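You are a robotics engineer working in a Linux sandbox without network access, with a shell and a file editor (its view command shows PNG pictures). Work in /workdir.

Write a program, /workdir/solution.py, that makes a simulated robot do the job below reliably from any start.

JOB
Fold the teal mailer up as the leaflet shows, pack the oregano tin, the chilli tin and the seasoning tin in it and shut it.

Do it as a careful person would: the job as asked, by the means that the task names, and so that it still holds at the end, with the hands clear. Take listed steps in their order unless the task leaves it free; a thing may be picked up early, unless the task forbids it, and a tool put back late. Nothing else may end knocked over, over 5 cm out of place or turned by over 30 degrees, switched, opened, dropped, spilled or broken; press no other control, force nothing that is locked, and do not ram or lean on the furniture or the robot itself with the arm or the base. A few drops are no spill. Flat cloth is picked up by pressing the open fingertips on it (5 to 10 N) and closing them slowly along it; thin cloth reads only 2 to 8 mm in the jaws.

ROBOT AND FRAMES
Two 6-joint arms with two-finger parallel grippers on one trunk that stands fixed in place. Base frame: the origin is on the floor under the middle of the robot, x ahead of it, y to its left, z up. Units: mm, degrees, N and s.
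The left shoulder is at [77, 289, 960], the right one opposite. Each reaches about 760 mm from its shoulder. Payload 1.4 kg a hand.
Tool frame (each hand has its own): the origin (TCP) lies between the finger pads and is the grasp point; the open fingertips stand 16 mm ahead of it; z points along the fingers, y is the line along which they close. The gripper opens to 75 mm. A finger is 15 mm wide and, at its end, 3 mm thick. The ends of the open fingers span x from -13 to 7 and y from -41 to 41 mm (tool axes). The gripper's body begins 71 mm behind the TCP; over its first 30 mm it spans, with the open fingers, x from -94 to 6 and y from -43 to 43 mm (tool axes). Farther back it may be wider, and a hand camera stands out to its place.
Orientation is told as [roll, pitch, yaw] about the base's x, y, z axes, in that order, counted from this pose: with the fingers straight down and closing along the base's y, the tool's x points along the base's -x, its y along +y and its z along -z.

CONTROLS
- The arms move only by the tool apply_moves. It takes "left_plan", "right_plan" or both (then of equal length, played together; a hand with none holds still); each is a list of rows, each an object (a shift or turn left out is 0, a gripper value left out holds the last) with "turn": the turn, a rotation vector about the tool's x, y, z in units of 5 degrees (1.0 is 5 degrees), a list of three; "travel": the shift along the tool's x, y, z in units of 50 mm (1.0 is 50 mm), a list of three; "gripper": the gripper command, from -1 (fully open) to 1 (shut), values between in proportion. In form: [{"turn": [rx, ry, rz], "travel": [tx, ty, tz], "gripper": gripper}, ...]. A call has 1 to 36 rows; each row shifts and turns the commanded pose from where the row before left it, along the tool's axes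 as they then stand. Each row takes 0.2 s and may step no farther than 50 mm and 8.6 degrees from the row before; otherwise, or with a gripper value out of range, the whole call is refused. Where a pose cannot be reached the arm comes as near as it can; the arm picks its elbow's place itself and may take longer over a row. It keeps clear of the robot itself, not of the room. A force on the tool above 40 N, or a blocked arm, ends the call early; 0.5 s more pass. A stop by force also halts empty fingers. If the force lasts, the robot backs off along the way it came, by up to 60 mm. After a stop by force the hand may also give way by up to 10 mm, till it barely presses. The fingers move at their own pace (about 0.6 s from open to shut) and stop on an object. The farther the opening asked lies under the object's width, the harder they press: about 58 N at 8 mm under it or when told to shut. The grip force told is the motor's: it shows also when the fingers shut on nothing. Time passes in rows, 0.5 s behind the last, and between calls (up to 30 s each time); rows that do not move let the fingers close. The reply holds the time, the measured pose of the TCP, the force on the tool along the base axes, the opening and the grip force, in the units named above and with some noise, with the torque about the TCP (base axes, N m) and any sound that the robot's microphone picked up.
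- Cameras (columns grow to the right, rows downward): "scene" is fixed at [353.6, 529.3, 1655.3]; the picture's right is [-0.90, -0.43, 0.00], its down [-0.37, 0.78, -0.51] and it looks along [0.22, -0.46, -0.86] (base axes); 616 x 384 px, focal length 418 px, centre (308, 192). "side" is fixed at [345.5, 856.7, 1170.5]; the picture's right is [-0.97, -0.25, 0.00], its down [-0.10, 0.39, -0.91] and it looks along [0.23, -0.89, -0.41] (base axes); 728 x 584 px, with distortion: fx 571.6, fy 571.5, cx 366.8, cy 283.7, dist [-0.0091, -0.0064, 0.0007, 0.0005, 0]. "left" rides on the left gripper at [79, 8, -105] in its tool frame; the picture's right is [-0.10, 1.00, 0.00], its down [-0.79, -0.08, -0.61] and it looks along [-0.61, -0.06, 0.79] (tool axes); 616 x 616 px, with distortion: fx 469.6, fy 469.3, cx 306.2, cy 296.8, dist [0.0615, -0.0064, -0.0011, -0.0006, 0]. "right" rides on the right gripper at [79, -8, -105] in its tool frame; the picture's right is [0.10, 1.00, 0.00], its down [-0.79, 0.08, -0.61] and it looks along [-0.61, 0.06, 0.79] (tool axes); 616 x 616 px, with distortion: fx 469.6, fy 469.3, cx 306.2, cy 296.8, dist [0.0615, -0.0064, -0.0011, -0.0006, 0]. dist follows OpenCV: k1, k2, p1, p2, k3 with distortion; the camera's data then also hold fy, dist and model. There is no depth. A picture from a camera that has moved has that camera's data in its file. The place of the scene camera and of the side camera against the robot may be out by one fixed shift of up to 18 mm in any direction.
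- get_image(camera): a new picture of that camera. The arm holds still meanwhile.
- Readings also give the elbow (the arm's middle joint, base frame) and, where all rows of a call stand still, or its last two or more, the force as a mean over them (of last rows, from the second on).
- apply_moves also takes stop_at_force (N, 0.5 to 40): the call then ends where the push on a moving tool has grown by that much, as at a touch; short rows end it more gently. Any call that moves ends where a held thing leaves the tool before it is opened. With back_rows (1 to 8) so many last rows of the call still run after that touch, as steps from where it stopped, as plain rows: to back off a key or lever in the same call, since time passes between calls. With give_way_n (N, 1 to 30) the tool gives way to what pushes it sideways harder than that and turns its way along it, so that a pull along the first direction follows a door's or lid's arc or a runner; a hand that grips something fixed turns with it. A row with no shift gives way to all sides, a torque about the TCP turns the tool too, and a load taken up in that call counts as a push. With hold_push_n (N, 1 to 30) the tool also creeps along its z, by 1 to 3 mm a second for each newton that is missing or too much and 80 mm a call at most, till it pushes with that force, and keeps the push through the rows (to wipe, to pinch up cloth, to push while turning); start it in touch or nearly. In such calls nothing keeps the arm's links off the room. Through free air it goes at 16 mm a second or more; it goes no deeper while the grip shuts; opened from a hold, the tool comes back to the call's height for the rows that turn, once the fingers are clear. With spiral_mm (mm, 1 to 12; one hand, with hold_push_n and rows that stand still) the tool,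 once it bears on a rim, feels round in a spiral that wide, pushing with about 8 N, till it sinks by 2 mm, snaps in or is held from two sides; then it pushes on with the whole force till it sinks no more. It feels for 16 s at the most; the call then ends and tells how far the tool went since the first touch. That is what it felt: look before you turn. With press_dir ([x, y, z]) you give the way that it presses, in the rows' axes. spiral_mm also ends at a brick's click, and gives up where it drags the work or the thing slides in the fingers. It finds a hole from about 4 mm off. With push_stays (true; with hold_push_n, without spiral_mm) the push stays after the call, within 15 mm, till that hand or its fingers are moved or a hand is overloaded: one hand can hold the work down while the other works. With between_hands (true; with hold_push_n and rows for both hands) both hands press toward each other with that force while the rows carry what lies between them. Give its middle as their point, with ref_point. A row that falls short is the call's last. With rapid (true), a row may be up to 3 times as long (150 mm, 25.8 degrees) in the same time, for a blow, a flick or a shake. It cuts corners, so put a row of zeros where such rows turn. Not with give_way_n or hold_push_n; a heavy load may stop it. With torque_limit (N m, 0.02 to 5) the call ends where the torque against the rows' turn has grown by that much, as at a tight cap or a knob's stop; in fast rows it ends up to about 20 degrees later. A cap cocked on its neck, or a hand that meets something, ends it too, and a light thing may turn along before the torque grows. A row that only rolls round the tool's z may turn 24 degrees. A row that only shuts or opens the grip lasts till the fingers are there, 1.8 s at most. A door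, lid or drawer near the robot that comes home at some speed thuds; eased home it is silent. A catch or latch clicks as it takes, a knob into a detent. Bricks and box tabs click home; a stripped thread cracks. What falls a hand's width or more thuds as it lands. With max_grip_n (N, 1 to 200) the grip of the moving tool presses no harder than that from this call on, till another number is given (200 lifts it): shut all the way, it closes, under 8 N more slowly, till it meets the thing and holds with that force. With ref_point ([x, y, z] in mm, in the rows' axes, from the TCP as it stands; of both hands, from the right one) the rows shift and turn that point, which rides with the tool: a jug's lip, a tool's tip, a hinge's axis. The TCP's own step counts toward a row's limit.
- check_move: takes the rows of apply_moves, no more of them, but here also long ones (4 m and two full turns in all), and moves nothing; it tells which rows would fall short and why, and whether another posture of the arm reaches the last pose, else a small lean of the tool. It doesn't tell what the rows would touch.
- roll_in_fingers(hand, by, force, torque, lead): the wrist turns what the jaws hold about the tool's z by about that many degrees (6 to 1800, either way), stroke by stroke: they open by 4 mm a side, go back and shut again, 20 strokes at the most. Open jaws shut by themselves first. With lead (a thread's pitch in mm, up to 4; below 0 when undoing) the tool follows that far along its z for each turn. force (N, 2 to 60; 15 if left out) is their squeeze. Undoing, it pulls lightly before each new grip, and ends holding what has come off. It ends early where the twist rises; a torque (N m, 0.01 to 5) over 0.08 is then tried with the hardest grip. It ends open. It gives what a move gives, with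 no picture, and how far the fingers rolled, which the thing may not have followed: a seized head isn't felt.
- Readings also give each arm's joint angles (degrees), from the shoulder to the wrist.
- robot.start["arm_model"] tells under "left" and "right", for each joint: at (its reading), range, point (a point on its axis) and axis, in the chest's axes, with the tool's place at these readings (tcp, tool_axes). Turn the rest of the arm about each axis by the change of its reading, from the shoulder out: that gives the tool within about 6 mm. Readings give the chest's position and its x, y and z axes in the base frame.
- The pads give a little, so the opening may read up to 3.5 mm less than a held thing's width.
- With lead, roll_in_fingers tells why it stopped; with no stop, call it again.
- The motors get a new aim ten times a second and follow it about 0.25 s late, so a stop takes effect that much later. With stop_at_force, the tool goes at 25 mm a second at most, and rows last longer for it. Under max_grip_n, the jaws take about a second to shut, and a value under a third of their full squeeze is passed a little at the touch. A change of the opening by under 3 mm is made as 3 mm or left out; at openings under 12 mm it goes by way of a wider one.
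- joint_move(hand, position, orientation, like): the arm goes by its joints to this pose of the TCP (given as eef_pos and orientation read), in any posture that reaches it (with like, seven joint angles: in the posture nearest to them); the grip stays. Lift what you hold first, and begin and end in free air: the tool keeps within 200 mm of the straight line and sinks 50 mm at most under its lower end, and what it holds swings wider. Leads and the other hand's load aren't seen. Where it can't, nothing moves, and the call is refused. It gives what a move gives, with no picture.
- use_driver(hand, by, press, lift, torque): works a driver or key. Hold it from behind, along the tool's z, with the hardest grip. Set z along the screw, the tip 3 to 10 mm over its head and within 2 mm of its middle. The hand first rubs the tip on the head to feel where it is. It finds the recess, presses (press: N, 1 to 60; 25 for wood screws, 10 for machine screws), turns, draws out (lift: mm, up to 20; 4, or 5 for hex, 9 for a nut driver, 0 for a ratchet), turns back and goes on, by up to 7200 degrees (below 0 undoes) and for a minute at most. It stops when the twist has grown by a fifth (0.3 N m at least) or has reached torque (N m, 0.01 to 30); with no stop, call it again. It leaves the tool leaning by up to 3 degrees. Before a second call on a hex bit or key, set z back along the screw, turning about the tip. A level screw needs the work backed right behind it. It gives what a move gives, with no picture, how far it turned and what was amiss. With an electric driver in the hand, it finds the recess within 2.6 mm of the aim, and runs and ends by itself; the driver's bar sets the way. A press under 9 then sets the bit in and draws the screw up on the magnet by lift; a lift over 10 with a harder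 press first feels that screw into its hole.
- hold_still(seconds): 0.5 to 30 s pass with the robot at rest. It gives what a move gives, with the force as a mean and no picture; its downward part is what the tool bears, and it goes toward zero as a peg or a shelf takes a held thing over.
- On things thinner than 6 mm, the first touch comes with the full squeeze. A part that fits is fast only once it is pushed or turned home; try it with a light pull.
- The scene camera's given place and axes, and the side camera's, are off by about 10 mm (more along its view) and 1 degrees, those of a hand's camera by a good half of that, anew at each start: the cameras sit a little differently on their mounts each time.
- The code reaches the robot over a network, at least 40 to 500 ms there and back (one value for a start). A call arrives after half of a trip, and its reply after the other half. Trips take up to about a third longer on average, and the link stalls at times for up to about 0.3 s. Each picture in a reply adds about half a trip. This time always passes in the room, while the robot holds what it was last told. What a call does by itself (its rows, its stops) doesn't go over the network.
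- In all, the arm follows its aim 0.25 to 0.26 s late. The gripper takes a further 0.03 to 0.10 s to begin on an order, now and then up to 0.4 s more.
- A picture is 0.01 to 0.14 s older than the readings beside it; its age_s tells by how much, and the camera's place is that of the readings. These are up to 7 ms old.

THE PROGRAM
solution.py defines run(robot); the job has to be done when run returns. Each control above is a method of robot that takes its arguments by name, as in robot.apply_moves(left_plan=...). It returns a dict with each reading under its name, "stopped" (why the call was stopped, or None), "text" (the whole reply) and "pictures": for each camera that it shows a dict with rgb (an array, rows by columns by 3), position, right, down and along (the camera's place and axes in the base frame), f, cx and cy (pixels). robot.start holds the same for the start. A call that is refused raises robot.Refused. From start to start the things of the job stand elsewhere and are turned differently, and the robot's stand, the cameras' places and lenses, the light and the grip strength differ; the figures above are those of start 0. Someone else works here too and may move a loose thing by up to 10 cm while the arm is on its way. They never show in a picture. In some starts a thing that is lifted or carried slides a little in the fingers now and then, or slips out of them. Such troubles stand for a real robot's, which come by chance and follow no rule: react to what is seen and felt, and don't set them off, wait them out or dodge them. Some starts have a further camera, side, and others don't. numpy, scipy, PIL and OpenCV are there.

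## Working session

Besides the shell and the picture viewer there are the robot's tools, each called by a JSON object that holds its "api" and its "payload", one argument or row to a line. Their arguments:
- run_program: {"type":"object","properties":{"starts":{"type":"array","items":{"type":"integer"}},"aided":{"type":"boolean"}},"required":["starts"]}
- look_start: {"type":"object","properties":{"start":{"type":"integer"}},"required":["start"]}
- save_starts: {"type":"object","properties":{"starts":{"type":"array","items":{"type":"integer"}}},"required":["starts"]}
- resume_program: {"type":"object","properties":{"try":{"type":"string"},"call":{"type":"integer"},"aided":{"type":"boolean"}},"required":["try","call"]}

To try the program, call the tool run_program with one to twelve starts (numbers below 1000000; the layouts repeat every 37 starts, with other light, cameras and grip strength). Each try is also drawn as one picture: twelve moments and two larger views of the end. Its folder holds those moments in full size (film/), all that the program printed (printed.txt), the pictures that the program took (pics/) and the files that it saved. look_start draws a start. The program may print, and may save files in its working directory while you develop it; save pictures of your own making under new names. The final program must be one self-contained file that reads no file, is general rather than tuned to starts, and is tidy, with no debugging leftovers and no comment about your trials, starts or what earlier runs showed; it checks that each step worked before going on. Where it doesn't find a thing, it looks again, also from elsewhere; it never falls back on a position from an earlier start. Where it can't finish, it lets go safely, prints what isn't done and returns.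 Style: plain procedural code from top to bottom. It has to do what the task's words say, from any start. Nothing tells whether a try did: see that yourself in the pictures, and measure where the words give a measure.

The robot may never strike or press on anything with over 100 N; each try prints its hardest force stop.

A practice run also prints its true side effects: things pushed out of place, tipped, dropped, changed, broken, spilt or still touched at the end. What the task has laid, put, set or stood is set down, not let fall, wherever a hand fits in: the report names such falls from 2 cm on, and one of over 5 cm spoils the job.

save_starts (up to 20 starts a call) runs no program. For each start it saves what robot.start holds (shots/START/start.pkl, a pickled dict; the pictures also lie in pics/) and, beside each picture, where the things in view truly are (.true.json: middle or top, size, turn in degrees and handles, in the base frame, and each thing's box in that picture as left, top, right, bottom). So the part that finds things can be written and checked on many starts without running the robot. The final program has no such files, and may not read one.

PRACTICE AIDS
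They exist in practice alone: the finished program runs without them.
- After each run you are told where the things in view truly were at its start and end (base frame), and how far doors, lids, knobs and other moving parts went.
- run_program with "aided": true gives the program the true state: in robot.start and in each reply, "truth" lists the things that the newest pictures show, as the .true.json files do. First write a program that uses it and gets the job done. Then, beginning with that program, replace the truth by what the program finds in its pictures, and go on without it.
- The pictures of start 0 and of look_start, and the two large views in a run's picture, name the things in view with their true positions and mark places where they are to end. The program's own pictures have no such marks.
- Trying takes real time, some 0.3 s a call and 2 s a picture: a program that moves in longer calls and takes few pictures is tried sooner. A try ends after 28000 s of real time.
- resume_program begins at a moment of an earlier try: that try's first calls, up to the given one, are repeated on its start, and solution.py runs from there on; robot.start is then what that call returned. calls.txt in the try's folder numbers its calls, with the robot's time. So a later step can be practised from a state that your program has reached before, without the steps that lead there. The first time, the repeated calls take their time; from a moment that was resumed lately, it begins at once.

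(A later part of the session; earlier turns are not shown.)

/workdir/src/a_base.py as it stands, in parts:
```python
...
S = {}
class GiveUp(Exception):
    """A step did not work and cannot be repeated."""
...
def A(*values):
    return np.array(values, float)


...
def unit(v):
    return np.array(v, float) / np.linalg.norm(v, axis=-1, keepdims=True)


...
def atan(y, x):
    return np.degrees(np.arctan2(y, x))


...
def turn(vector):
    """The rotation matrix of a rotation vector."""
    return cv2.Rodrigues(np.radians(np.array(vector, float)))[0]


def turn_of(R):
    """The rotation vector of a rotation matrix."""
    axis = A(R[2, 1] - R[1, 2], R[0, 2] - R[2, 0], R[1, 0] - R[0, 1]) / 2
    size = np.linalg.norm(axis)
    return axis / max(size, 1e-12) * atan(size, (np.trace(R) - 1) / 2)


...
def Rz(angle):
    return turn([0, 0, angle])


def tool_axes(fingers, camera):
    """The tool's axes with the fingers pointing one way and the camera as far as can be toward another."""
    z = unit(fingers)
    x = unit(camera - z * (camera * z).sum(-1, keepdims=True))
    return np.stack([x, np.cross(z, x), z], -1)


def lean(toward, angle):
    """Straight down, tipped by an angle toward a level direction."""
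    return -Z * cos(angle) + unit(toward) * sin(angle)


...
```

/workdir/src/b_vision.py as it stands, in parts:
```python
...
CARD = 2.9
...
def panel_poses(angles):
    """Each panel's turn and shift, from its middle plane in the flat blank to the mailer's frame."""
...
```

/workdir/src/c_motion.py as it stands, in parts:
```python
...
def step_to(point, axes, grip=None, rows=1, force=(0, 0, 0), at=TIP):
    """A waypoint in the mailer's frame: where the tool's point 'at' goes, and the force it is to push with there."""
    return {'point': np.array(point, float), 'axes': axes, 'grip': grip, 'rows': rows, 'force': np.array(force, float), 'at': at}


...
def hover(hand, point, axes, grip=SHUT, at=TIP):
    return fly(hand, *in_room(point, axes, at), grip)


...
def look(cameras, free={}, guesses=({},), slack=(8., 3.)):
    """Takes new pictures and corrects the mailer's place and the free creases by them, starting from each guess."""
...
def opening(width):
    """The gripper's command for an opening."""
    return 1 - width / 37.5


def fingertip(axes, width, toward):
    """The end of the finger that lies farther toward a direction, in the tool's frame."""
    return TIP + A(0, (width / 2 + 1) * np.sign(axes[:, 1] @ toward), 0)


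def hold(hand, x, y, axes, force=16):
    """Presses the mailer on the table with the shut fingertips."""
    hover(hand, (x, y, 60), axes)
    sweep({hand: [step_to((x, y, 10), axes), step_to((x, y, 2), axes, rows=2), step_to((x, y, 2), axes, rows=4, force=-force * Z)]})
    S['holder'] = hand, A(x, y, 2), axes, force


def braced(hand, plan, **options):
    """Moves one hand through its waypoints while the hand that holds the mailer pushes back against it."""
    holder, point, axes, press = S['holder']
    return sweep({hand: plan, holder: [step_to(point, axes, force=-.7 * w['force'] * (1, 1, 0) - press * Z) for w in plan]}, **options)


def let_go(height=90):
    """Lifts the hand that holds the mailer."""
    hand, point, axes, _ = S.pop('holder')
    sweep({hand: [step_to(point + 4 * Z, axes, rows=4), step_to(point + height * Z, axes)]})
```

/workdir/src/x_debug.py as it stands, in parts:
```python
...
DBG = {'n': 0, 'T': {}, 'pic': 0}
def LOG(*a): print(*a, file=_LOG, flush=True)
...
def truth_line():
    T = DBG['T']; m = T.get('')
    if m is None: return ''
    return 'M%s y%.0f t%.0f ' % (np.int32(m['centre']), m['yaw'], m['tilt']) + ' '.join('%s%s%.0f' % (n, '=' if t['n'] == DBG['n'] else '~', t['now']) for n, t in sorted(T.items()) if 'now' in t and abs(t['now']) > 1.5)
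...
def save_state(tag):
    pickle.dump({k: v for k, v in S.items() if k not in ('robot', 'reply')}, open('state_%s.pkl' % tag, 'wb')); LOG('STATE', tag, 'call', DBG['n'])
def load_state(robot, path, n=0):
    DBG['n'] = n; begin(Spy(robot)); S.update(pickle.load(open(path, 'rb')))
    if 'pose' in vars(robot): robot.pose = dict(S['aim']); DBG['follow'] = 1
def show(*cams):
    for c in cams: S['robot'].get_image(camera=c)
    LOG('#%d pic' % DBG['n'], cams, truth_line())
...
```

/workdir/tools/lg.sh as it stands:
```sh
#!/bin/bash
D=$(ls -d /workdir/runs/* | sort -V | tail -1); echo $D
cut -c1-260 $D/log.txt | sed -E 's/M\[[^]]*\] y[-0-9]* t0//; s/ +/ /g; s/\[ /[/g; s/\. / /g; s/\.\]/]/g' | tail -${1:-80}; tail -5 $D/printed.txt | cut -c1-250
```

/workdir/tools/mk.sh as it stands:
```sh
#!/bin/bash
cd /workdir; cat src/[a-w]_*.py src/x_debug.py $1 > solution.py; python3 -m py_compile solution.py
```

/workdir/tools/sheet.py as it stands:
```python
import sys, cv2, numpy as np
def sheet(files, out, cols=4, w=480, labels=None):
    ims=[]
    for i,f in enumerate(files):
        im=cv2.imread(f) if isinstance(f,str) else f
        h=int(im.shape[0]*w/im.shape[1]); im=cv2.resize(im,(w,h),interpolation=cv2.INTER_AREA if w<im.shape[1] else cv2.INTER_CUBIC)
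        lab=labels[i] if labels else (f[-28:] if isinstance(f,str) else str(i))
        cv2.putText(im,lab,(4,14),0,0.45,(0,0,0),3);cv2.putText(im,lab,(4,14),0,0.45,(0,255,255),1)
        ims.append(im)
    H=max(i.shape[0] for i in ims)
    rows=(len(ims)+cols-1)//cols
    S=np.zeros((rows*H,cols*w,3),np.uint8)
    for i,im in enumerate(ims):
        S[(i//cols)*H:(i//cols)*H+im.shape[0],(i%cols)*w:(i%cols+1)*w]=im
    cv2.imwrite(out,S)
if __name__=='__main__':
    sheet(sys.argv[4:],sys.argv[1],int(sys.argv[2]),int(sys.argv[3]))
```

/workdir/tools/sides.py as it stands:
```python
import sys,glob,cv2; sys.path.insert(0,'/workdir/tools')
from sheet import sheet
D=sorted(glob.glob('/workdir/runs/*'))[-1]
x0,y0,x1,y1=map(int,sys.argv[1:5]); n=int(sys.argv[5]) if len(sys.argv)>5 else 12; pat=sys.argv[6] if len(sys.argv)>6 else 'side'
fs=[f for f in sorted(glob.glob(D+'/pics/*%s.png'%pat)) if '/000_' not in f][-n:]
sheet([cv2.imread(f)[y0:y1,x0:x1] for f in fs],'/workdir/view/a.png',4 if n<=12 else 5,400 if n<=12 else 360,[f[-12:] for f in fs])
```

```bash
cd /workdir && tools/lg.sh; python3 tools/sides.py 200 40 560 370 8
```

```text
/workdir/runs/030_start12
#111 t228 R[-31.7 -26 58.2] F[-0 1 -2] w0 | back=13 lid=85 tuck=-8 wL=-4 wR=-5 
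#112 t231 R[-36 -31.5 -5.5] F[1 -1 16] w0 | back=13 lid=85 tuck=-8 wL=-4 wR=-5 
#113 t234 L[-48.9 114.2 3 ] F[-7 -4 2] w0 R[-35.5 -31.5 -5.3] F[0 1 15] w0 | back=13 lid=85 tuck=-8 wL=-4 wR~-5 
#114 t235 L[-48.5 104 27.1] F[6 5 -7] w0 R[-35.2 -31.2 -5 ] F[1 -4 18] w0 | back=34 lid=84 tuck=-8 wL=-4 wR~-5 
 aim 25 [-45 109.8 20.2] f 5.6
#115 t236 L[-49.4 98.5 36.4] F[-7 -2 -1] w0 R[-35.2 -31 -4.1] F[-0 -6 17] w0 | M[414 142 743] y-19 t2 back=40 front=2 lid=84 tuck=-8 wL=-4 wR~-5 
 aim 40 [-45 103.2 32.8] f 6.0
#116 t238 L[-48.8 90.8 45.2] F[2 6 -4] w0 R[-35 -30.7 -3 ] F[1 -5 15] w0 | M[414 142 743] y-19 t2 back=49 front=2 lid=84 tuck=-8 wL=-4 wR~-5 
 aim 55 [-45 93.6 43.1] f 6.4
#117 pic ('side',) M[414 142 743] y-19 t2 back=49 front=2 lid=84 tuck=-8 wL=-4 wR~-5
#118 t240 L[-48.9 76.2 51.3] F[3 5 -4] w0 R[-34.8 -30.3 -3.1] F[1 -4 14] w0 | M[414 142 742] y-19 t1 back=69 lid=84 tuck=-8 wL=-4 wR~-5 
 aim 70 [-45 81.7 50.7] f 6.8
#119 t241 L[-48.9 62.8 53.2] F[2 6 -2] w0 R[-34.5 -29.5 -3.2] F[2 -2 13] w0 | back=84 lid=80 tuck=-8 wL=-4 wR=-5 
 aim 85 [-45 68.1 54.9] f 7.1
#120 pic ('side',) back=85 lid=79 tuck=-8 wL=-4 wR=-5
#121 t243 L[-48.9 49.3 53.3] F[4 7 -0] w0 R[-34.3 -29.8 -3.7] F[0 -5 15] w0 | back=99 lid=62 tuck=-8 wL=-4 wR=-5 
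 aim 100 [-45 54 55.4] f 7.5
#122 t245 L[-48.7 39.9 47.3] F[-0 5 2] w0 R[-34.3 -29.7 -3.7] F[-0 -5 15] w0 | back=110 lid=47 tuck=-8 wL=-4 wR=-5 
 aim 115 [-45 40.2 52.3] f 7.9
#123 pic ('side',) back=110 lid=47 tuck=-8 wL=-4 wR=-5
#124 t247 L[-46.7 34.7 41.2] F[3 9 4] w0 R[-34.5 -30 -3.7] F[-0 -2 13] w0 | back=117 lid=36 tuck=-5 wL=-4 wR=-5 
 aim 130 [-45 27.7 45.7] f 8.2
#125 t248 L[-45.4 33.3 39.1] F[4 14 9] w0 R[-34.9 -30.8 -4.3] F[-1 -2 12] w0 | back=119 lid=34 tuck=-5 wL=-4 wR=-5 
 aim 145 [-45 17.3 36.1] f 8.6
#126 pic ('side',) back=119 lid=34 tuck=-5 wL=-4 wR=-5
#127 t250 L[-45.1 31.8 36.7] F[0 13 17] w0 R[-34.9 -31.7 -5 ] F[-2 -5 12] w0 | back=121 lid=31 tuck=-4 wL=-4 wR=-5 
 aim 160 [-45 9.8 24.1] f 9.0
#128 t252 L[-44.3 38.2 40.8] F[0 4 1] w0 R[-23.9 -26.8 4.9] F[-7 -8 5] w0 | M[416 135 743] y-19 t1 back=108 lid=46 tuck=-7 wL=-4 wR=-5 stopped in row 3 (right hand): the arm was blocked (forearm on something outside); the commanded pose is now the m
 aim 175 [-45 5.6 10.6] f 9.4
#129 pic ('side',) back=88 lid=69 tuck=-7 wL=-4 wR=-5
STATE b call 129
#130 t256 L[-44.7 133.4 62 ] F[-7 -5 2] w0 R[-38.8 -31.9 -5.7] F[3 -2 18] w0 | back=84 lid=73 tuck=-7 wL=-4 wR=-4 
#131 pic ('side',) back=84 lid=73 tuck=-7 wL=-4 wR=-4
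#132 t259 R[-41.7 -29.9 1.5] F[-0 0 -1] w0 | back=74 lid=75 tuck=-7 wL=-4 wR~-4 
#133 t261 R[-40.8 -97.1 22.9] F[1 3 -4] w0 | back=73 lid=75 tuck=-7 wL=-4 wR~-4 
#134 pic ('side',) back=73 lid=75 tuck=-7 wL=-4 wR~-4
STATE c call 134
```

View /workdir/view/a.png

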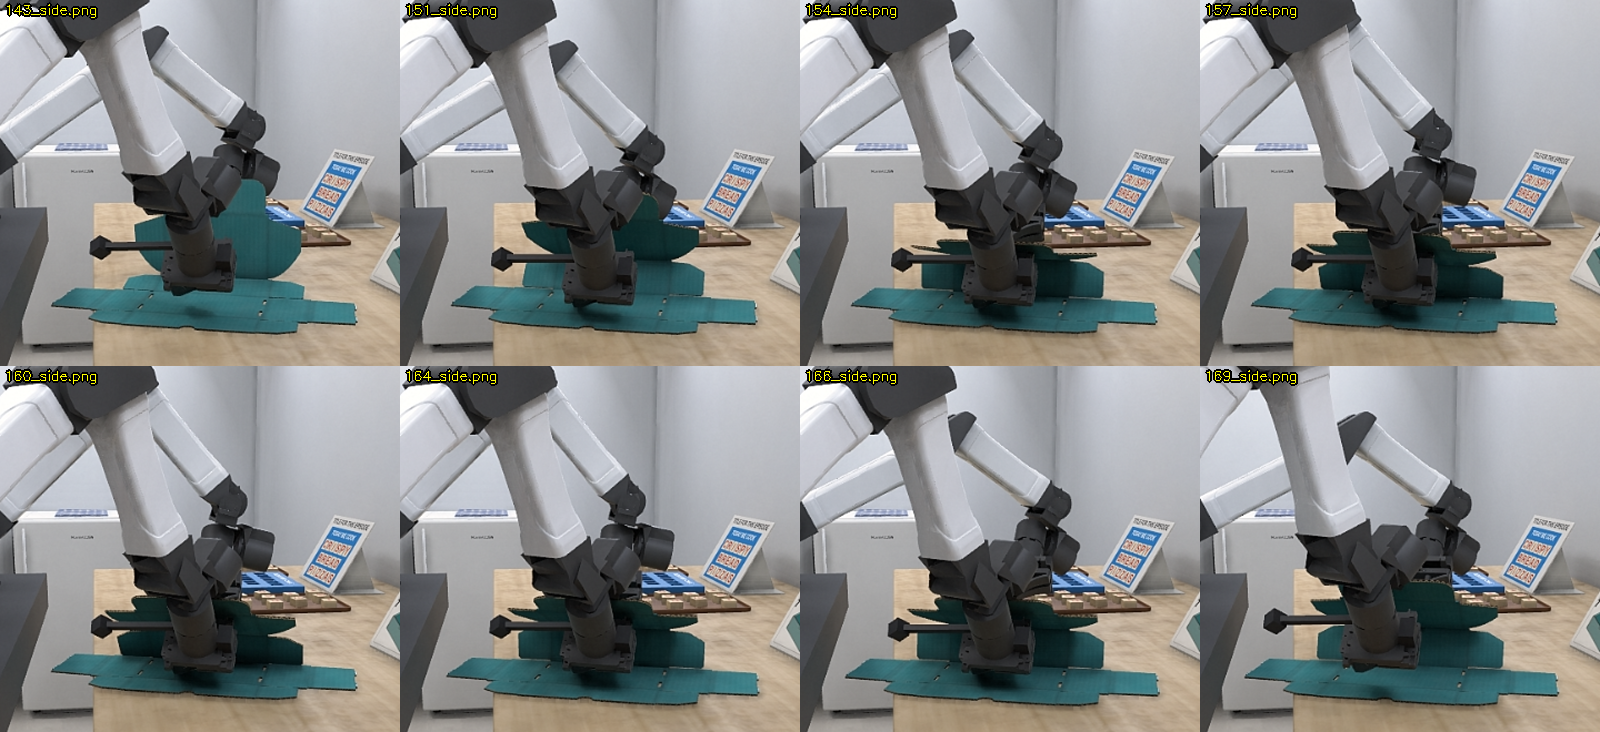

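```bash
cd /workdir && ls runs | tail -3 && grep -n "stopped" runs/030_start12/calls.txt | head -3 | cut -c1-300
```

```text
028_start12
029_start12
030_start12
```

```bash
cd /workdir && cat > src/e_fold.py <<'E'


# ---------------------------------------------------------------- folding

def on(name, angles, x, y, off=0.):
    """Where a point of a panel is, 'off' above its outer face, when the creases have these angles."""
    R, t = panel_poses({**S['angles'], **angles})[name]
    return R @ A(x, y, off - CARD / 2) + t


def inward(name, angles):
    """The direction in which a panel's inner face looks."""
    return panel_poses({**S['angles'], **angles})[name][0][:, 2]


def bending(goal, count):
    """Even steps from the creases' present angles to those of a goal."""
    return [{crease: S['angles'].get(crease, 0.) * (1 - share) + angle * share for crease, angle in goal.items()}
            for share in np.linspace(0, 1, count + 1)]


def sprung(goal):
    """Guesses of where creases have come to rest that were to be bent to a goal."""
    return [{}] + [{crease: keep * (angle - 12 * np.sign(angle)) for crease, angle in goal.items()} for keep in (.2, .4, .55, .7)]


def prise(hand, name, edge, normal, camera, goal, preload, enough):
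    """Lifts a flap off the table by the friction of a fingertip against its edge, until it keeps a gap."""
    width = 32
    for attempt in range(7):
        axes = tool_axes(lean(-normal, 10), camera)
        hover(hand, on(name, {}, *edge) + 15 * normal + 45 * Z, axes, opening(width), fingertip(axes, width, normal))
        look([hand], dict.fromkeys(goal, 6.), sprung(goal) if attempt else [{}])
        start = on(name, {}, *edge)
        gap = start[2] = max(start[2], 0)
        LOG('prise', name, attempt, 'gap %.1f' % gap, truth_line())
        if gap > enough:
            return
        axes = tool_axes(lean(-normal, 10 if gap < 3 else 22), camera)
        at = fingertip(axes, width, normal) - gap * Z
        force = preload * (1 + .15 * attempt) * (1 if gap < 5 else .6)
        plan = [step_to(start + 11 * normal + 8 * Z, axes, at=at), step_to(start + 11 * normal, axes, rows=4, force=-5 * Z, at=at),
                step_to(start + 2 * normal, axes, rows=8, force=-5 * Z - force * normal, at=at)]
        for angles in bending(goal, 8):
            tilt = panel_poses({**S['angles'], **angles})[name][0]
            follow = turn(turn_of(tilt) * min(1, 22 / max(np.linalg.norm(turn_of(tilt)), 1)))
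            plan.append(step_to(on(name, angles, *(edge + 2 * normal[:2])), follow @ axes, rows=2, force=-force * tilt @ normal, at=at))
        top = plan[-1]
        braced(hand, plan + [step_to(top['point'], top['axes'], rows=4, at=at), step_to(start + 35 * normal + top['point'][2] * Z, axes, at=at)])
    raise GiveUp('the %s does not lift off the table' % name)


def lever_lid(x=-40, slew=35):
    """Goes under the raised tuck flap and swings the lid up on a taut path, which bends the back wall more than the lid."""
    axes = lambda angle: Rz(slew) @ tool_axes(lean(-Y, angle), -X)
    edge, goal = on('tuck', {}, x, 292), {'back': 80, 'lid': 36, 'tuck': 3}
    ahead = Rz(slew) @ -Y
    depth = min(edge[2] - 9, 42)
    tip = edge + depth * (ahead - Z) - 3 * Z
    behind = tip - (depth + 25) * ahead
    hover('left', behind + 50 * Z, axes(42))
    plan = [step_to(behind, axes(50)), step_to(tip, axes(50), rows=3)]
    for share, angles in zip(np.linspace(0, 1, 8), bending(goal, 7)):
        normal, along = inward('tuck', angles), unit(on('tuck', angles, x, 292) - on('tuck', angles, x, 240))
        slope = atan(along[2], along[1])
        point = on('tuck', angles, tip[0], 292 - 1.3 * depth, -3) if slope > 50 else on('tuck', angles, x, 292) + tip - edge
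        plan.append(step_to(point, axes(np.interp(slope, (30, 80), (50, 35))), rows=3, force=(1 + share) * (normal + .6 * along)))
    back = [step_to(w['point'] - 8 * unit(w['force']), w['axes'], rows=2) for w in plan[:3:-1]]
    return plan + back, goal


def press_over(name, sign, x, angles, axes, extra=0.):
    """Waypoints that push the front or back wall through these angles with a fingertip on its outer face."""
    return [step_to(on(name, {name: angle}, x, sign * 110, -3), axes(angle), rows=3,
                    force=(2 + angle / 19 + extra * np.clip((angle - 115) / 55, 0, 1)) * inward(name, {name: angle})) for angle in angles]
E
cat > exp/e15.py <<'E'


def run(robot):
    load_state(robot, '/workdir/runs/029_start12/state_a.pkl', 86)
    let_go(30)
    hold('right', -30, -22, tool_axes(lean(Y, 33), -X), 18)
    prise('left', 'tuck', A(-35, 292), Y, -X, {'back': 12, 'lid': 40, 'tuck': 8}, 7, 30)
    save_state('a')
    plan, goal = lever_lid()
    for k, w in enumerate(plan):
        braced('left', [w]); LOG('   aim', w['point'])
        if k in (1, 5, 9): show('side')
    R = lambda a, slew=0: Rz(slew) @ tool_axes(lean(-Y, a), -X)
    hover('left', (-90, 262, 120), R(45, 30))
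    look(['left'], dict.fromkeys(goal, 8.), sprung(goal)); show('side'); save_state('b')
    b = S['angles']['back']; p = on('back', {}, -45, 110, -3)
    braced('left', [step_to((-70, 200, 14), R(55, 25)), step_to((-45, p[1] + 10, max(8, p[2] - 18)), R(55, 5), rows=6)]); show('side')
    for w in press_over('back', 1, -45, np.linspace(b, 176, 10), lambda b: R(np.interp(b, (60, 110), (55, 42))), 6):
        braced('left', [w]); LOG('   aim', w['point'], 'f %.1f' % np.linalg.norm(w['force']))
        if w['point'][1] < 45 and DBG['n'] % 3 == 0: show('side')
    show('side'); save_state('c')
    back = press_over('back', 1, -45, (165, 140, 115, 90, 70), lambda b: R(45))
    for w in back: w['force'] *= 0
    braced('left', back + [step_to(back[-1]['point'] + A(0, 70, 0), R(50), rows=3)]); show('side')
    let_go(20); show('side'); save_state('d')
E
tools/mk.sh exp/e15.py && python3 tools/mock.py 12 2>&1| tail -12
```

```text
call 7 left margin (-21.2, 20, [-24.0, 69.0, 14.0, 109.0, 73.0, -44.0], [458.0, 456.0, 916.0])
call 8 left margin (1.4, 0, [-21.0, 54.0, 47.0, 87.0, 77.0, -40.0], [455.0, 443.0, 891.0])
sim time 55.60000000000002 calls 50
```

```bash
cd /workdir && python3 - <<'E'
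s=open('src/e_fold.py').read()
s=s.replace("""        axes = tool_axes(lean(-normal, 10 if gap < 3 else 22), camera)
        at =""","""        rake = 10 if gap < 3 else 22
        axes = tool_axes(lean(-normal, rake), camera)
        at =""")
s=s.replace("""            follow = turn(turn_of(tilt) * min(1, 22 / max(np.linalg.norm(turn_of(tilt)), 1)))
            plan.append(step_to(on(name, angles, *(edge + 2 * normal[:2])), follow @ axes, rows=2,""","""            follow = tool_axes(lean(-normal, min(rake + np.linalg.norm(turn_of(tilt)), most)), camera)
            plan.append(step_to(on(name, angles, *(edge + 2 * normal[:2])), follow, rows=2,""")
s=s.replace("goal, preload, enough):","goal, preload, enough, most=40):")
s=s.replace("step_to(start + 35 * normal + top['point'][2] * Z, axes, at=at)","step_to(start * (1, 1, 0) + 15 * normal + top['point'][2] * Z, tool_axes(lean(-normal, 10), camera), at=at)")
open('src/e_fold.py','w').write(s)
E
sed -i 's/8}, 7, 30)/8}, 7, 30, 27)/' exp/e15.py; tools/mk.sh exp/e15.py && python3 tools/mock.py 12 2>&1| tail -12
```

```text
sim time 55.200000000000024 calls 50
```

{"api": "resume_program", "payload": {
  "try": "runs/029_start12",
  "call": 86,
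  "aided": true
}}

```text
start 12: the program ran to its end; ended at 295 s after 59 calls; force stops 0; side effects: none; picture: runs/031_start12/film.png
truly, at the start (base frame, mm): teal mailer middle [379.0, 58.0, 741.0], turned -66.0 degrees; oregano tin middle [316.0, -319.0, 753.0], turned -66.0 degrees; teal mailer inside top [383.0, 60.0, 743.0], turned -66.0 degrees; chilli tin middle [390.0, -296.0, 753.0], turned -83.0 degrees; seasoning tin middle [465.0, -273.0, 753.0], turned -69.0 degrees; teal mailer front wall middle [297.0, 21.0, 741.0], turned to 0.0 degrees (shut 90.0, open 0.0); teal mailer left front ear middle [248.0, 132.0, 741.0], turned to -0.0 degrees (shut 90.0, open 0.0); teal mailer left outer wall middle [326.0, 177.0, 741.0], turned to -0.0 degrees (shut 90.0, open 0.0); teal mailer right front ear middle [348.0, -89.0, 741.0], turned to -0.0 degrees (shut 90.0, open 0.0); teal mailer left wall top middle [312.0, 209.0, 741.0], turned to 0.0 degrees (shut 90.0, open 0.0); narrow packing tray middle [390.0, -296.0, 745.0], turned -73.0 degrees; teal mailer right outer wall middle [433.0, -60.0, 741.0], turned to -0.0 degrees (shut 90.0, open 0.0); teal mailer back wall middle [462.0, 96.0, 741.0], turned to -0.0 degrees (shut 90.0, open 0.0); teal mailer left inner wall middle [297.0, 240.0, 741.0], turned to 0.0 degrees (shut 90.0, open 0.0); teal mailer left back ear middle [411.0, 206.0, 741.0], turned to 0.0 degrees (shut 90.0, open 0.0); teal mailer right wall top middle [447.0, -92.0, 741.0], turned to 0.0 degrees (shut 90.0, open 0.0)
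truly, at the end (base frame, mm): teal mailer middle [414.0, 143.0, 741.0], turned -19.0 degrees; oregano tin middle [316.0, -319.0, 753.0], turned -66.0 degrees; teal mailer inside top [416.0, 147.0, 743.0], turned -19.0 degrees; chilli tin middle [390.0, -296.0, 753.0], turned -83.0 degrees; seasoning tin middle [465.0, -273.0, 753.0], turned -69.0 degrees; teal mailer front wall middle [385.0, 58.0, 742.0], turned to 0.3 degrees (shut 90.0, open 0.0); teal mailer lid middle [448.0, 242.0, 852.0], turned to -15.2 degrees (shut 90.0, open 0.0); teal mailer left lid wing middle [344.0, 278.0, 852.0], turned to -0.0 degrees (shut 90.0, open 0.0); teal mailer back wall middle [436.0, 207.0, 772.0], turned to 74.7 degrees (shut 90.0, open 0.0); teal mailer left outer wall middle [291.0, 185.0, 742.0], turned to 0.0 degrees (shut 90.0, open 0.0); teal mailer left front ear middle [271.0, 98.0, 742.0], turned to 0.0 degrees (shut 90.0, open 0.0); teal mailer left back ear middle [322.0, 248.0, 770.0], turned to -7.1 degrees (shut 90.0, open 0.0); teal mailer tuck flap middle [462.0, 284.0, 925.0], turned to -1.4 degrees (shut 90.0, open 0.0); teal mailer left wall top middle [258.0, 196.0, 742.0], turned to -0.0 degrees (shut 90.0, open 0.0); teal mailer right front ear middle [500.0, 20.0, 742.0], turned to 0.0 degrees (shut 90.0, open 0.0); teal mailer right outer wall middle [537.0, 101.0, 742.0], turned to 0.0 degrees (shut 90.0, open 0.0)
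truly, parts that move: teal mailer front wall turns from 90 (shut) to 0 (open) degrees: 0 at the start, 0 to 0.3 on the way, 0.3 at the end; teal mailer left front ear turns from 90 (shut) to 0 (open) degrees: -0 at the start, -0 to -0 on the way, 0 at the end; teal mailer left outer wall turns from 90 (shut) to 0 (open) degrees: -0 at the start, -0 to -0 on the way, 0 at the end; teal mailer right front ear turns from 90 (shut) to 0 (open) degrees: -0 at the start, -0 to -0 on the way, 0 at the end; teal mailer left wall top turns from 90 (shut) to 0 (open) degrees: 0 at the start, 0 to 0 on the way, -0 at the end; teal mailer right outer wall turns from 90 (shut) to 0 (open) degrees: -0 at the start, -0 to -0 on the way, 0 at the end; teal mailer back wall turns from 90 (shut) to 0 (open) degrees: -0 at the start, -0 to 143.7 on the way, 74.7 at the end; teal mailer left inner wall turns from 90 (shut) to 0 (open) degrees: 0 at the start, 0 to 0 on the way, -0 at the end
```

```bash
cd /workdir && tools/lg.sh | sed -E 's/R\[[^]]*\] F\[[^]]*\] w0 //; s/ w[LR][=~]-?[0-9]+//g' | paste -sd' ' | sed 's/ #/\n#/g; s/ STATE/\nSTATE/g'; python3 tools/sides.py 200 40 560 370 12
```

```text
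/workdir/runs/031_start12
#98 t225 L[-36.3 289 76.9] F[7 4 0] w32 | lid=8 
#99 t226 L[-37.4 288.3 68.4] F[-2 -1 0] w32 | lid=8 
#100 look 84/102 moved [-0.2 -0.6 0 ] sd [1.9 1.2 0.3] back=1(0.6) lid=9(1.0) tuck=0(1.5) | lid=8 prise tuck 2 gap 28.4 lid=8
#101 t232 L[-35.2 254.8 34.5] F[2 4 -1] w32 | back=2 lid=14 
#102 t236 L[-35.9 283.7 127.5] F[-9 -8 -3] w32 | back=2 lid=8 
#103 t238 L[-32.9 288.1 75.4] F[-8 -6 1] w32 | back=2 lid=8 
#104 look 86/104 moved [-0 0.5 0.1] sd [1.9 1.3 0.3] back=2(0.7) lid=9(1.0) tuck=1(1.6) | back=2 lid=8 prise tuck 3 gap 32.4 back=2 lid=8
STATE a call 104
#105 t241 L[-54.5 311.2 54.6] F[3 7 -0] w0 | back=2 lid=8 
#106 t243 L[-44.1 325.9 2.1] F[2 2 2] w0 | back=2 lid=8   aim [-54.3 309.9 6 ]
#107 t244 L[-28.3 272.1 0.9] F[7 12 -4] w0 | back=2 lid=9   aim [-26.6 270.3 6 ]
#108 pic ('side',) back=2 lid=9
#109 t246 L[-27.3 272 1.4] F[2 3 -1] w0 | back=2 lid=9   aim [-26.6 270.3 6 ]
#110 t248 L[-26.6 258.3 55.8] F[3 5 -1] w0 | back=9 lid=17   aim [-26.6 255.2 61.2]
#111 t249 L[-25.4 229.4 107.1] F[6 10 -2] w0 | back=16 lid=26 tuck=3   aim [-26.6 226.9 110.7]
#112 t250 L[-26.7 193.5 145.4] F[3 6 -0] w0 | back=26 lid=32 tuck=4   aim [-26.6 192.6 150.8]
#113 pic ('side',) back=26 lid=32 tuck=4
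#114 t252 L[-26 152.6 172.9] F[2 4 -0] w0 | back=38 lid=34 tuck=4   aim [-26.6 152.1 177.7]
#115 t254 L[-25.5 105.6 191 ] F[5 5 0] w0 | back=53 lid=34 tuck=4   aim [-26.6 106.5 193.7]
#116 t255 L[-26.6 55.7 195.6] F[3 3 0] w0 | back=68 lid=34 tuck=4   aim [-26.6 58.6 198 ]
#117 t257 L[-27.3 9.5 189.2] F[3 2 2] w0 | back=82 lid=33 tuck=3   aim [-26.6 11.5 190.5]
#118 pic ('side',) back=83 lid=33 tuck=3
#119 t259 L[-26.9 19.1 188.2] F[-2 -0 0] w0 | back=82 lid=30 tuck=3   aim [-26.6 19.5 190.2]
#120 t260 L[-27.9 70.6 190.8] F[-5 -3 -2] w0 | back=71 lid=25 tuck=2   aim [-26.6 66.3 195.6]
#121 t261 L[-26.5 114.9 185.1] F[-4 -2 -2] w0 | back=60 lid=22 tuck=2   aim [-26.6 113.2 189.4]
#122 t262 L[-25.8 158.5 165.3] F[-0 -1 -1] w0 | back=48 lid=19 tuck=2   aim [-26.6 157.4 171.7]
#123 t264 L[-25 196.3 138.1] F[-4 -6 -1] w0 | back=38 lid=16   aim [-26.6 196.2 143.6]
#124 t265 L[-25.8 227.9 98.9] F[-6 -10 -0] w0 | back=38 lid=16   aim [-26.6 228.4 102.9]
#125 t267 L[-89.4 260.7 115.6] F[1 1 -1] w0 | back=38 lid=16 
#126 look 21/77 moved [6.1 1.8 -0.3] sd [4.9 5.4 1.5] back=54(1.4) lid=14(2.1) tuck=-6(7.8) | back=38 lid=16
#127 pic ('side',) back=38 lid=16
STATE b call 127
#128 t271 L[-45.1 120.8 5.8] F[-2 -2 1] w0 | back=38 lid=16 
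#129 pic ('side',) back=38 lid=16
#130 t273 L[-46.3 107.7 5.6] F[5 5 -3] w0 | back=38 lid=16   aim [-45 110.1 -1.6] f 2.1
#131 t275 L[-48.5 103.2 20.8] F[3 3 -2] w0 | back=38 lid=16   aim [-45 108.2 15.5] f 3.1
#132 t276 L[-48.4 92.8 35.1] F[3 3 -4] w0 | back=47 lid=16   aim [-45 100.8 31.1] f 4.1
#133 t278 L[-49.4 80.9 44.2] F[2 4 -2] w0 | back=63 lid=16   aim [-45 88.6 43.2] f 5.1
#134 t279 L[-49.4 65.7 49.4] F[3 6 -1] w0 | back=81 lid=16   aim [-45 73 50.7] f 6.2
#135 t280 L[-50.8 46.3 50.2] F[2 5 -3] w0 | back=103 lid=16   aim [-45 55.9 52.5] f 7.2
#136 t282 L[-47.9 39.9 40.4] F[5 10 0] w0 | back=113 lid=6   aim [-45 39.1 48.6] f 8.5
#137 t283 L[-47.3 28.9 30.1] F[1 9 9] w0 | back=132 lid=-21 tuck=-2   aim [-45 24.6 39.3] f 11.6
#138 t285 L[-46.3 26 24.9] F[4 11 14] w0 | back=138 beL=-6 lid=-29 tuck=-3   aim [-45 14 25.8] f 14.8
#139 pic ('side',) back=138 beL=-7 lid=-29 tuck=-3
#140 t287 L[-46.4 24.9 20 ] F[0 10 23] w0 | back=144 beL=-18 lid=-36 tuck=-3   aim [-45 8.4 9.4] f 17.3
#141 pic ('side',) back=144 beL=-19 lid=-36 tuck=-3
STATE c call 141
#142 t292 L[-46.3 151.5 44.9] F[-7 -7 2] w0 | back=75 beL=-7 lid=-15 
#143 pic ('side',) back=75 beL=-7 lid=-15
#144 t294 | back=75 beL=-7 lid=-15 
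#145 pic ('side',) back=75 beL=-7 lid=-15
STATE d call 145
```

View /workdir/view/a.png

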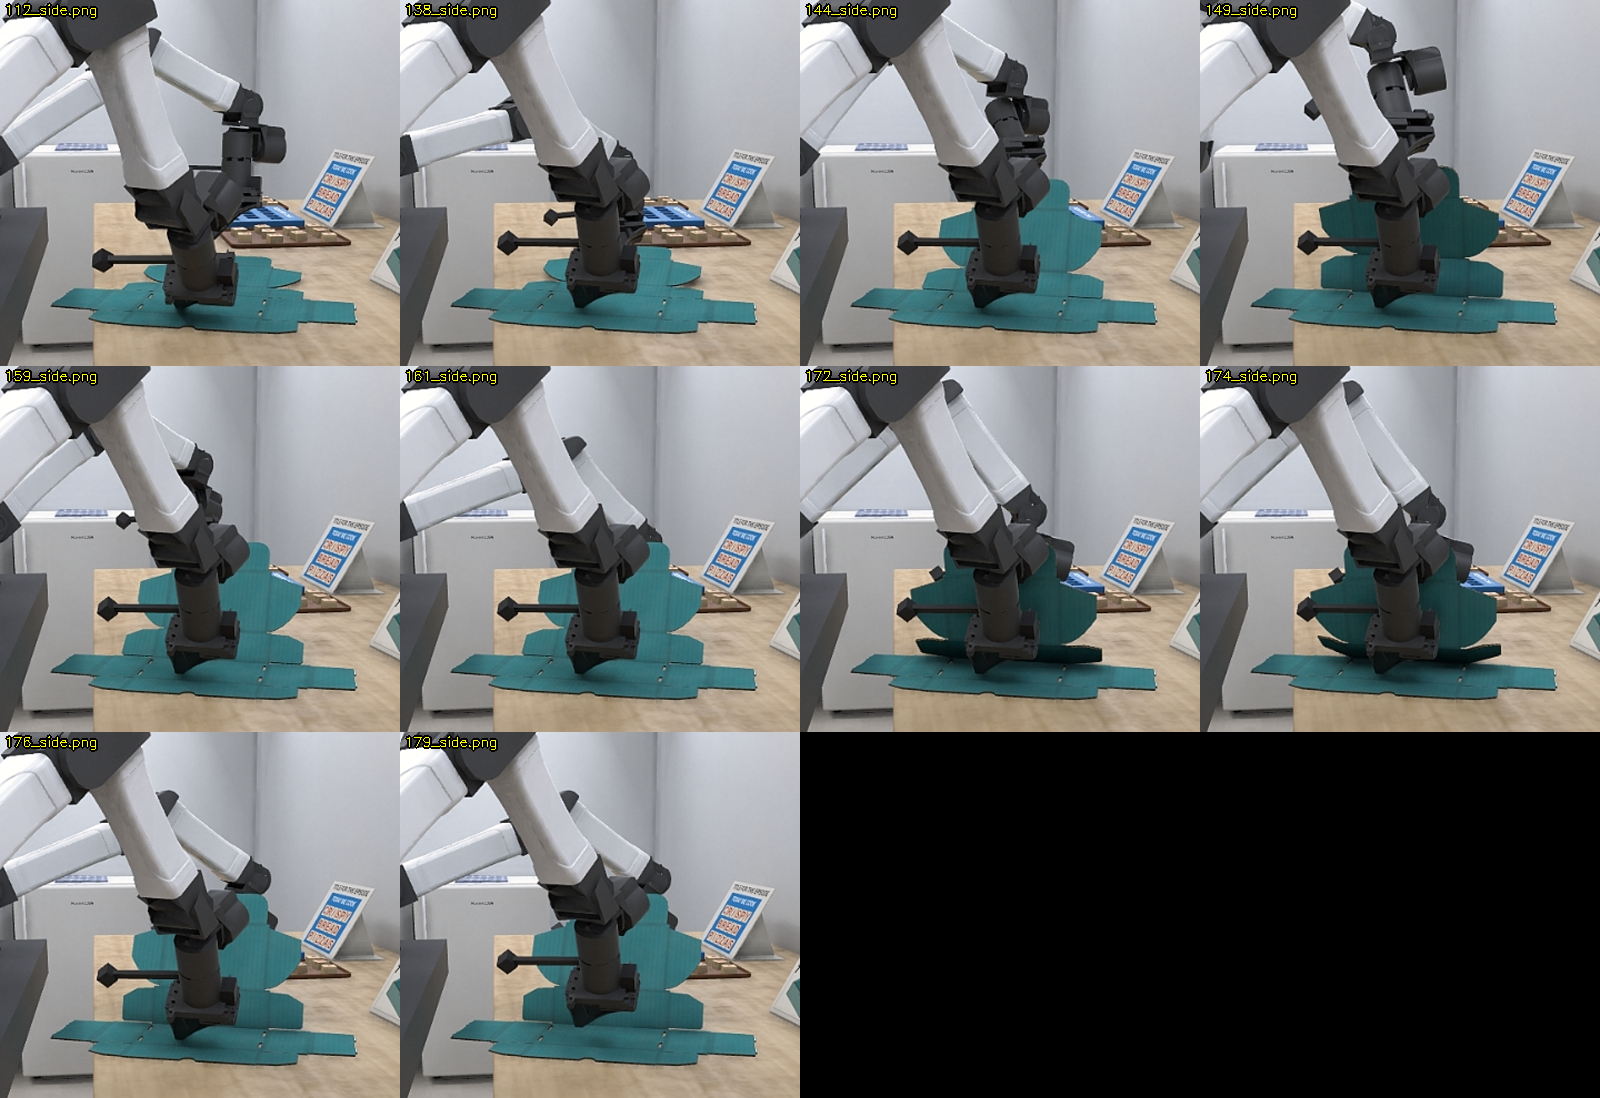

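```bash
cd /workdir && sed -n 1,16p runs/031_start12/log.txt | cut -c1-200 | sed -E 's/M\[[^]]*\] y[-0-9]* t0//; s/ +/ /g'; grep -E "^#1(3[5-9]|40) t" runs/031_start12/log.txt | sed -E 's/ +/ /g' | cut -c1-150
```

```text
#87 t196 R[-30.1 -26.7 30. ] F[-1. -0. -2.] w0 | lid=5 
#88 t197 R[-29.6 -24.8 55.8] F[-2. -3. -1.] w0 | lid=5 
#89 t200 R[-33.5 -30.5 -5.2] F[ 0. -1. 17.] w0 | lid=5 
#90 t201 L[-37. 291.7 63.7] F[-5. -4. -0.] w32 | lid=5 
#91 look 75/87 moved [-0.4 -0.3 -0. ] sd [1.9 1.2 0.3] back=-0(0.6) lid=5(1.0) tuck=0(1.8) | lid=5
prise tuck 0 gap 14.3 lid=5
#92 t206 L[-36.1 264.2 42.3] F[ 4. 7. -1.] w32 R[-32.9 -28.7 -4. ] F[ 1. -3. 18.] w0 | back=3 lid=12 
#93 t211 L[-36.1 282.5 145. ] F[-12. -8. -3.] w32 R[-33.8 -30.2 -5.3] F[-0. -3. 16.] w0 | lid=7 
#94 t213 L[-33.4 289.9 67.8] F[6. 6. 0.] w32 | lid=7 
#95 look 82/96 moved [0.2 0.8 0.1] sd [1.9 1.2 0.3] back=-0(0.6) lid=8(1.0) tuck=1(1.8) | lid=7
prise tuck 1 gap 22.0 lid=7
#96 t219 L[-39.3 251.6 41. ] F[ 8. 9. -2.] w32 R[-32.9 -29.6 -4. ] F[ 1. -2. 17.] w0 | back=4 lid=15 
#97 t224 L[-36.3 283.9 139.4] F[10. 7. 1.] w32 R[-34.1 -30.7 -5.3] F[ 0. -2. 15.] w0 | lid=8 
#98 t225 L[-36.3 289. 76.9] F[7. 4. 0.] w32 | lid=8 
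#99 t226 L[-37.4 288.3 68.4] F[-2. -1. 0.] w32 | lid=8 
#100 look 84/102 moved [-0.2 -0.6 0. ] sd [1.9 1.2 0.3] back=1(0.6) lid=9(1.0) tuck=0(1.5) | lid=8
#135 t280 L[-50.8 46.3 50.2] F[ 2. 5. -3.] w0 R[-32.5 -28.5 -3.5] F[ 1. -5. 18.] w0 | M[414 143 741] y-19 t0 back=103 lid=16 
#136 t282 L[-47.9 39.9 40.4] F[ 5. 10. 0.] w0 R[-32.6 -28.4 -3.4] F[-0. -7. 17.] w0 | M[414 143 741] y-19 t0 back=113 lid=6 
#137 t283 L[-47.3 28.9 30.1] F[1. 9. 9.] w0 R[-32.5 -28.5 -3.3] F[ 1. -5. 16.] w0 | M[414 143 741] y-19 t0 back=132 lid=-21 tuck=-2 
#138 t285 L[-46.3 26. 24.9] F[ 4. 11. 14.] w0 R[-32.6 -28.8 -3.7] F[ 2. -3. 17.] w0 | M[414 143 741] y-19 t0 back=138 beL=-6 lid=-29 tuck=-3 
#140 t287 L[-46.4 24.9 20. ] F[ 0. 10. 23.] w0 R[-33.7 -30.4 -4.8] F[ 1. -1. 18.] w0 | M[414 143 741] y-19 t0 back=144 beL=-18 lid=-36 tuck=-3 
```

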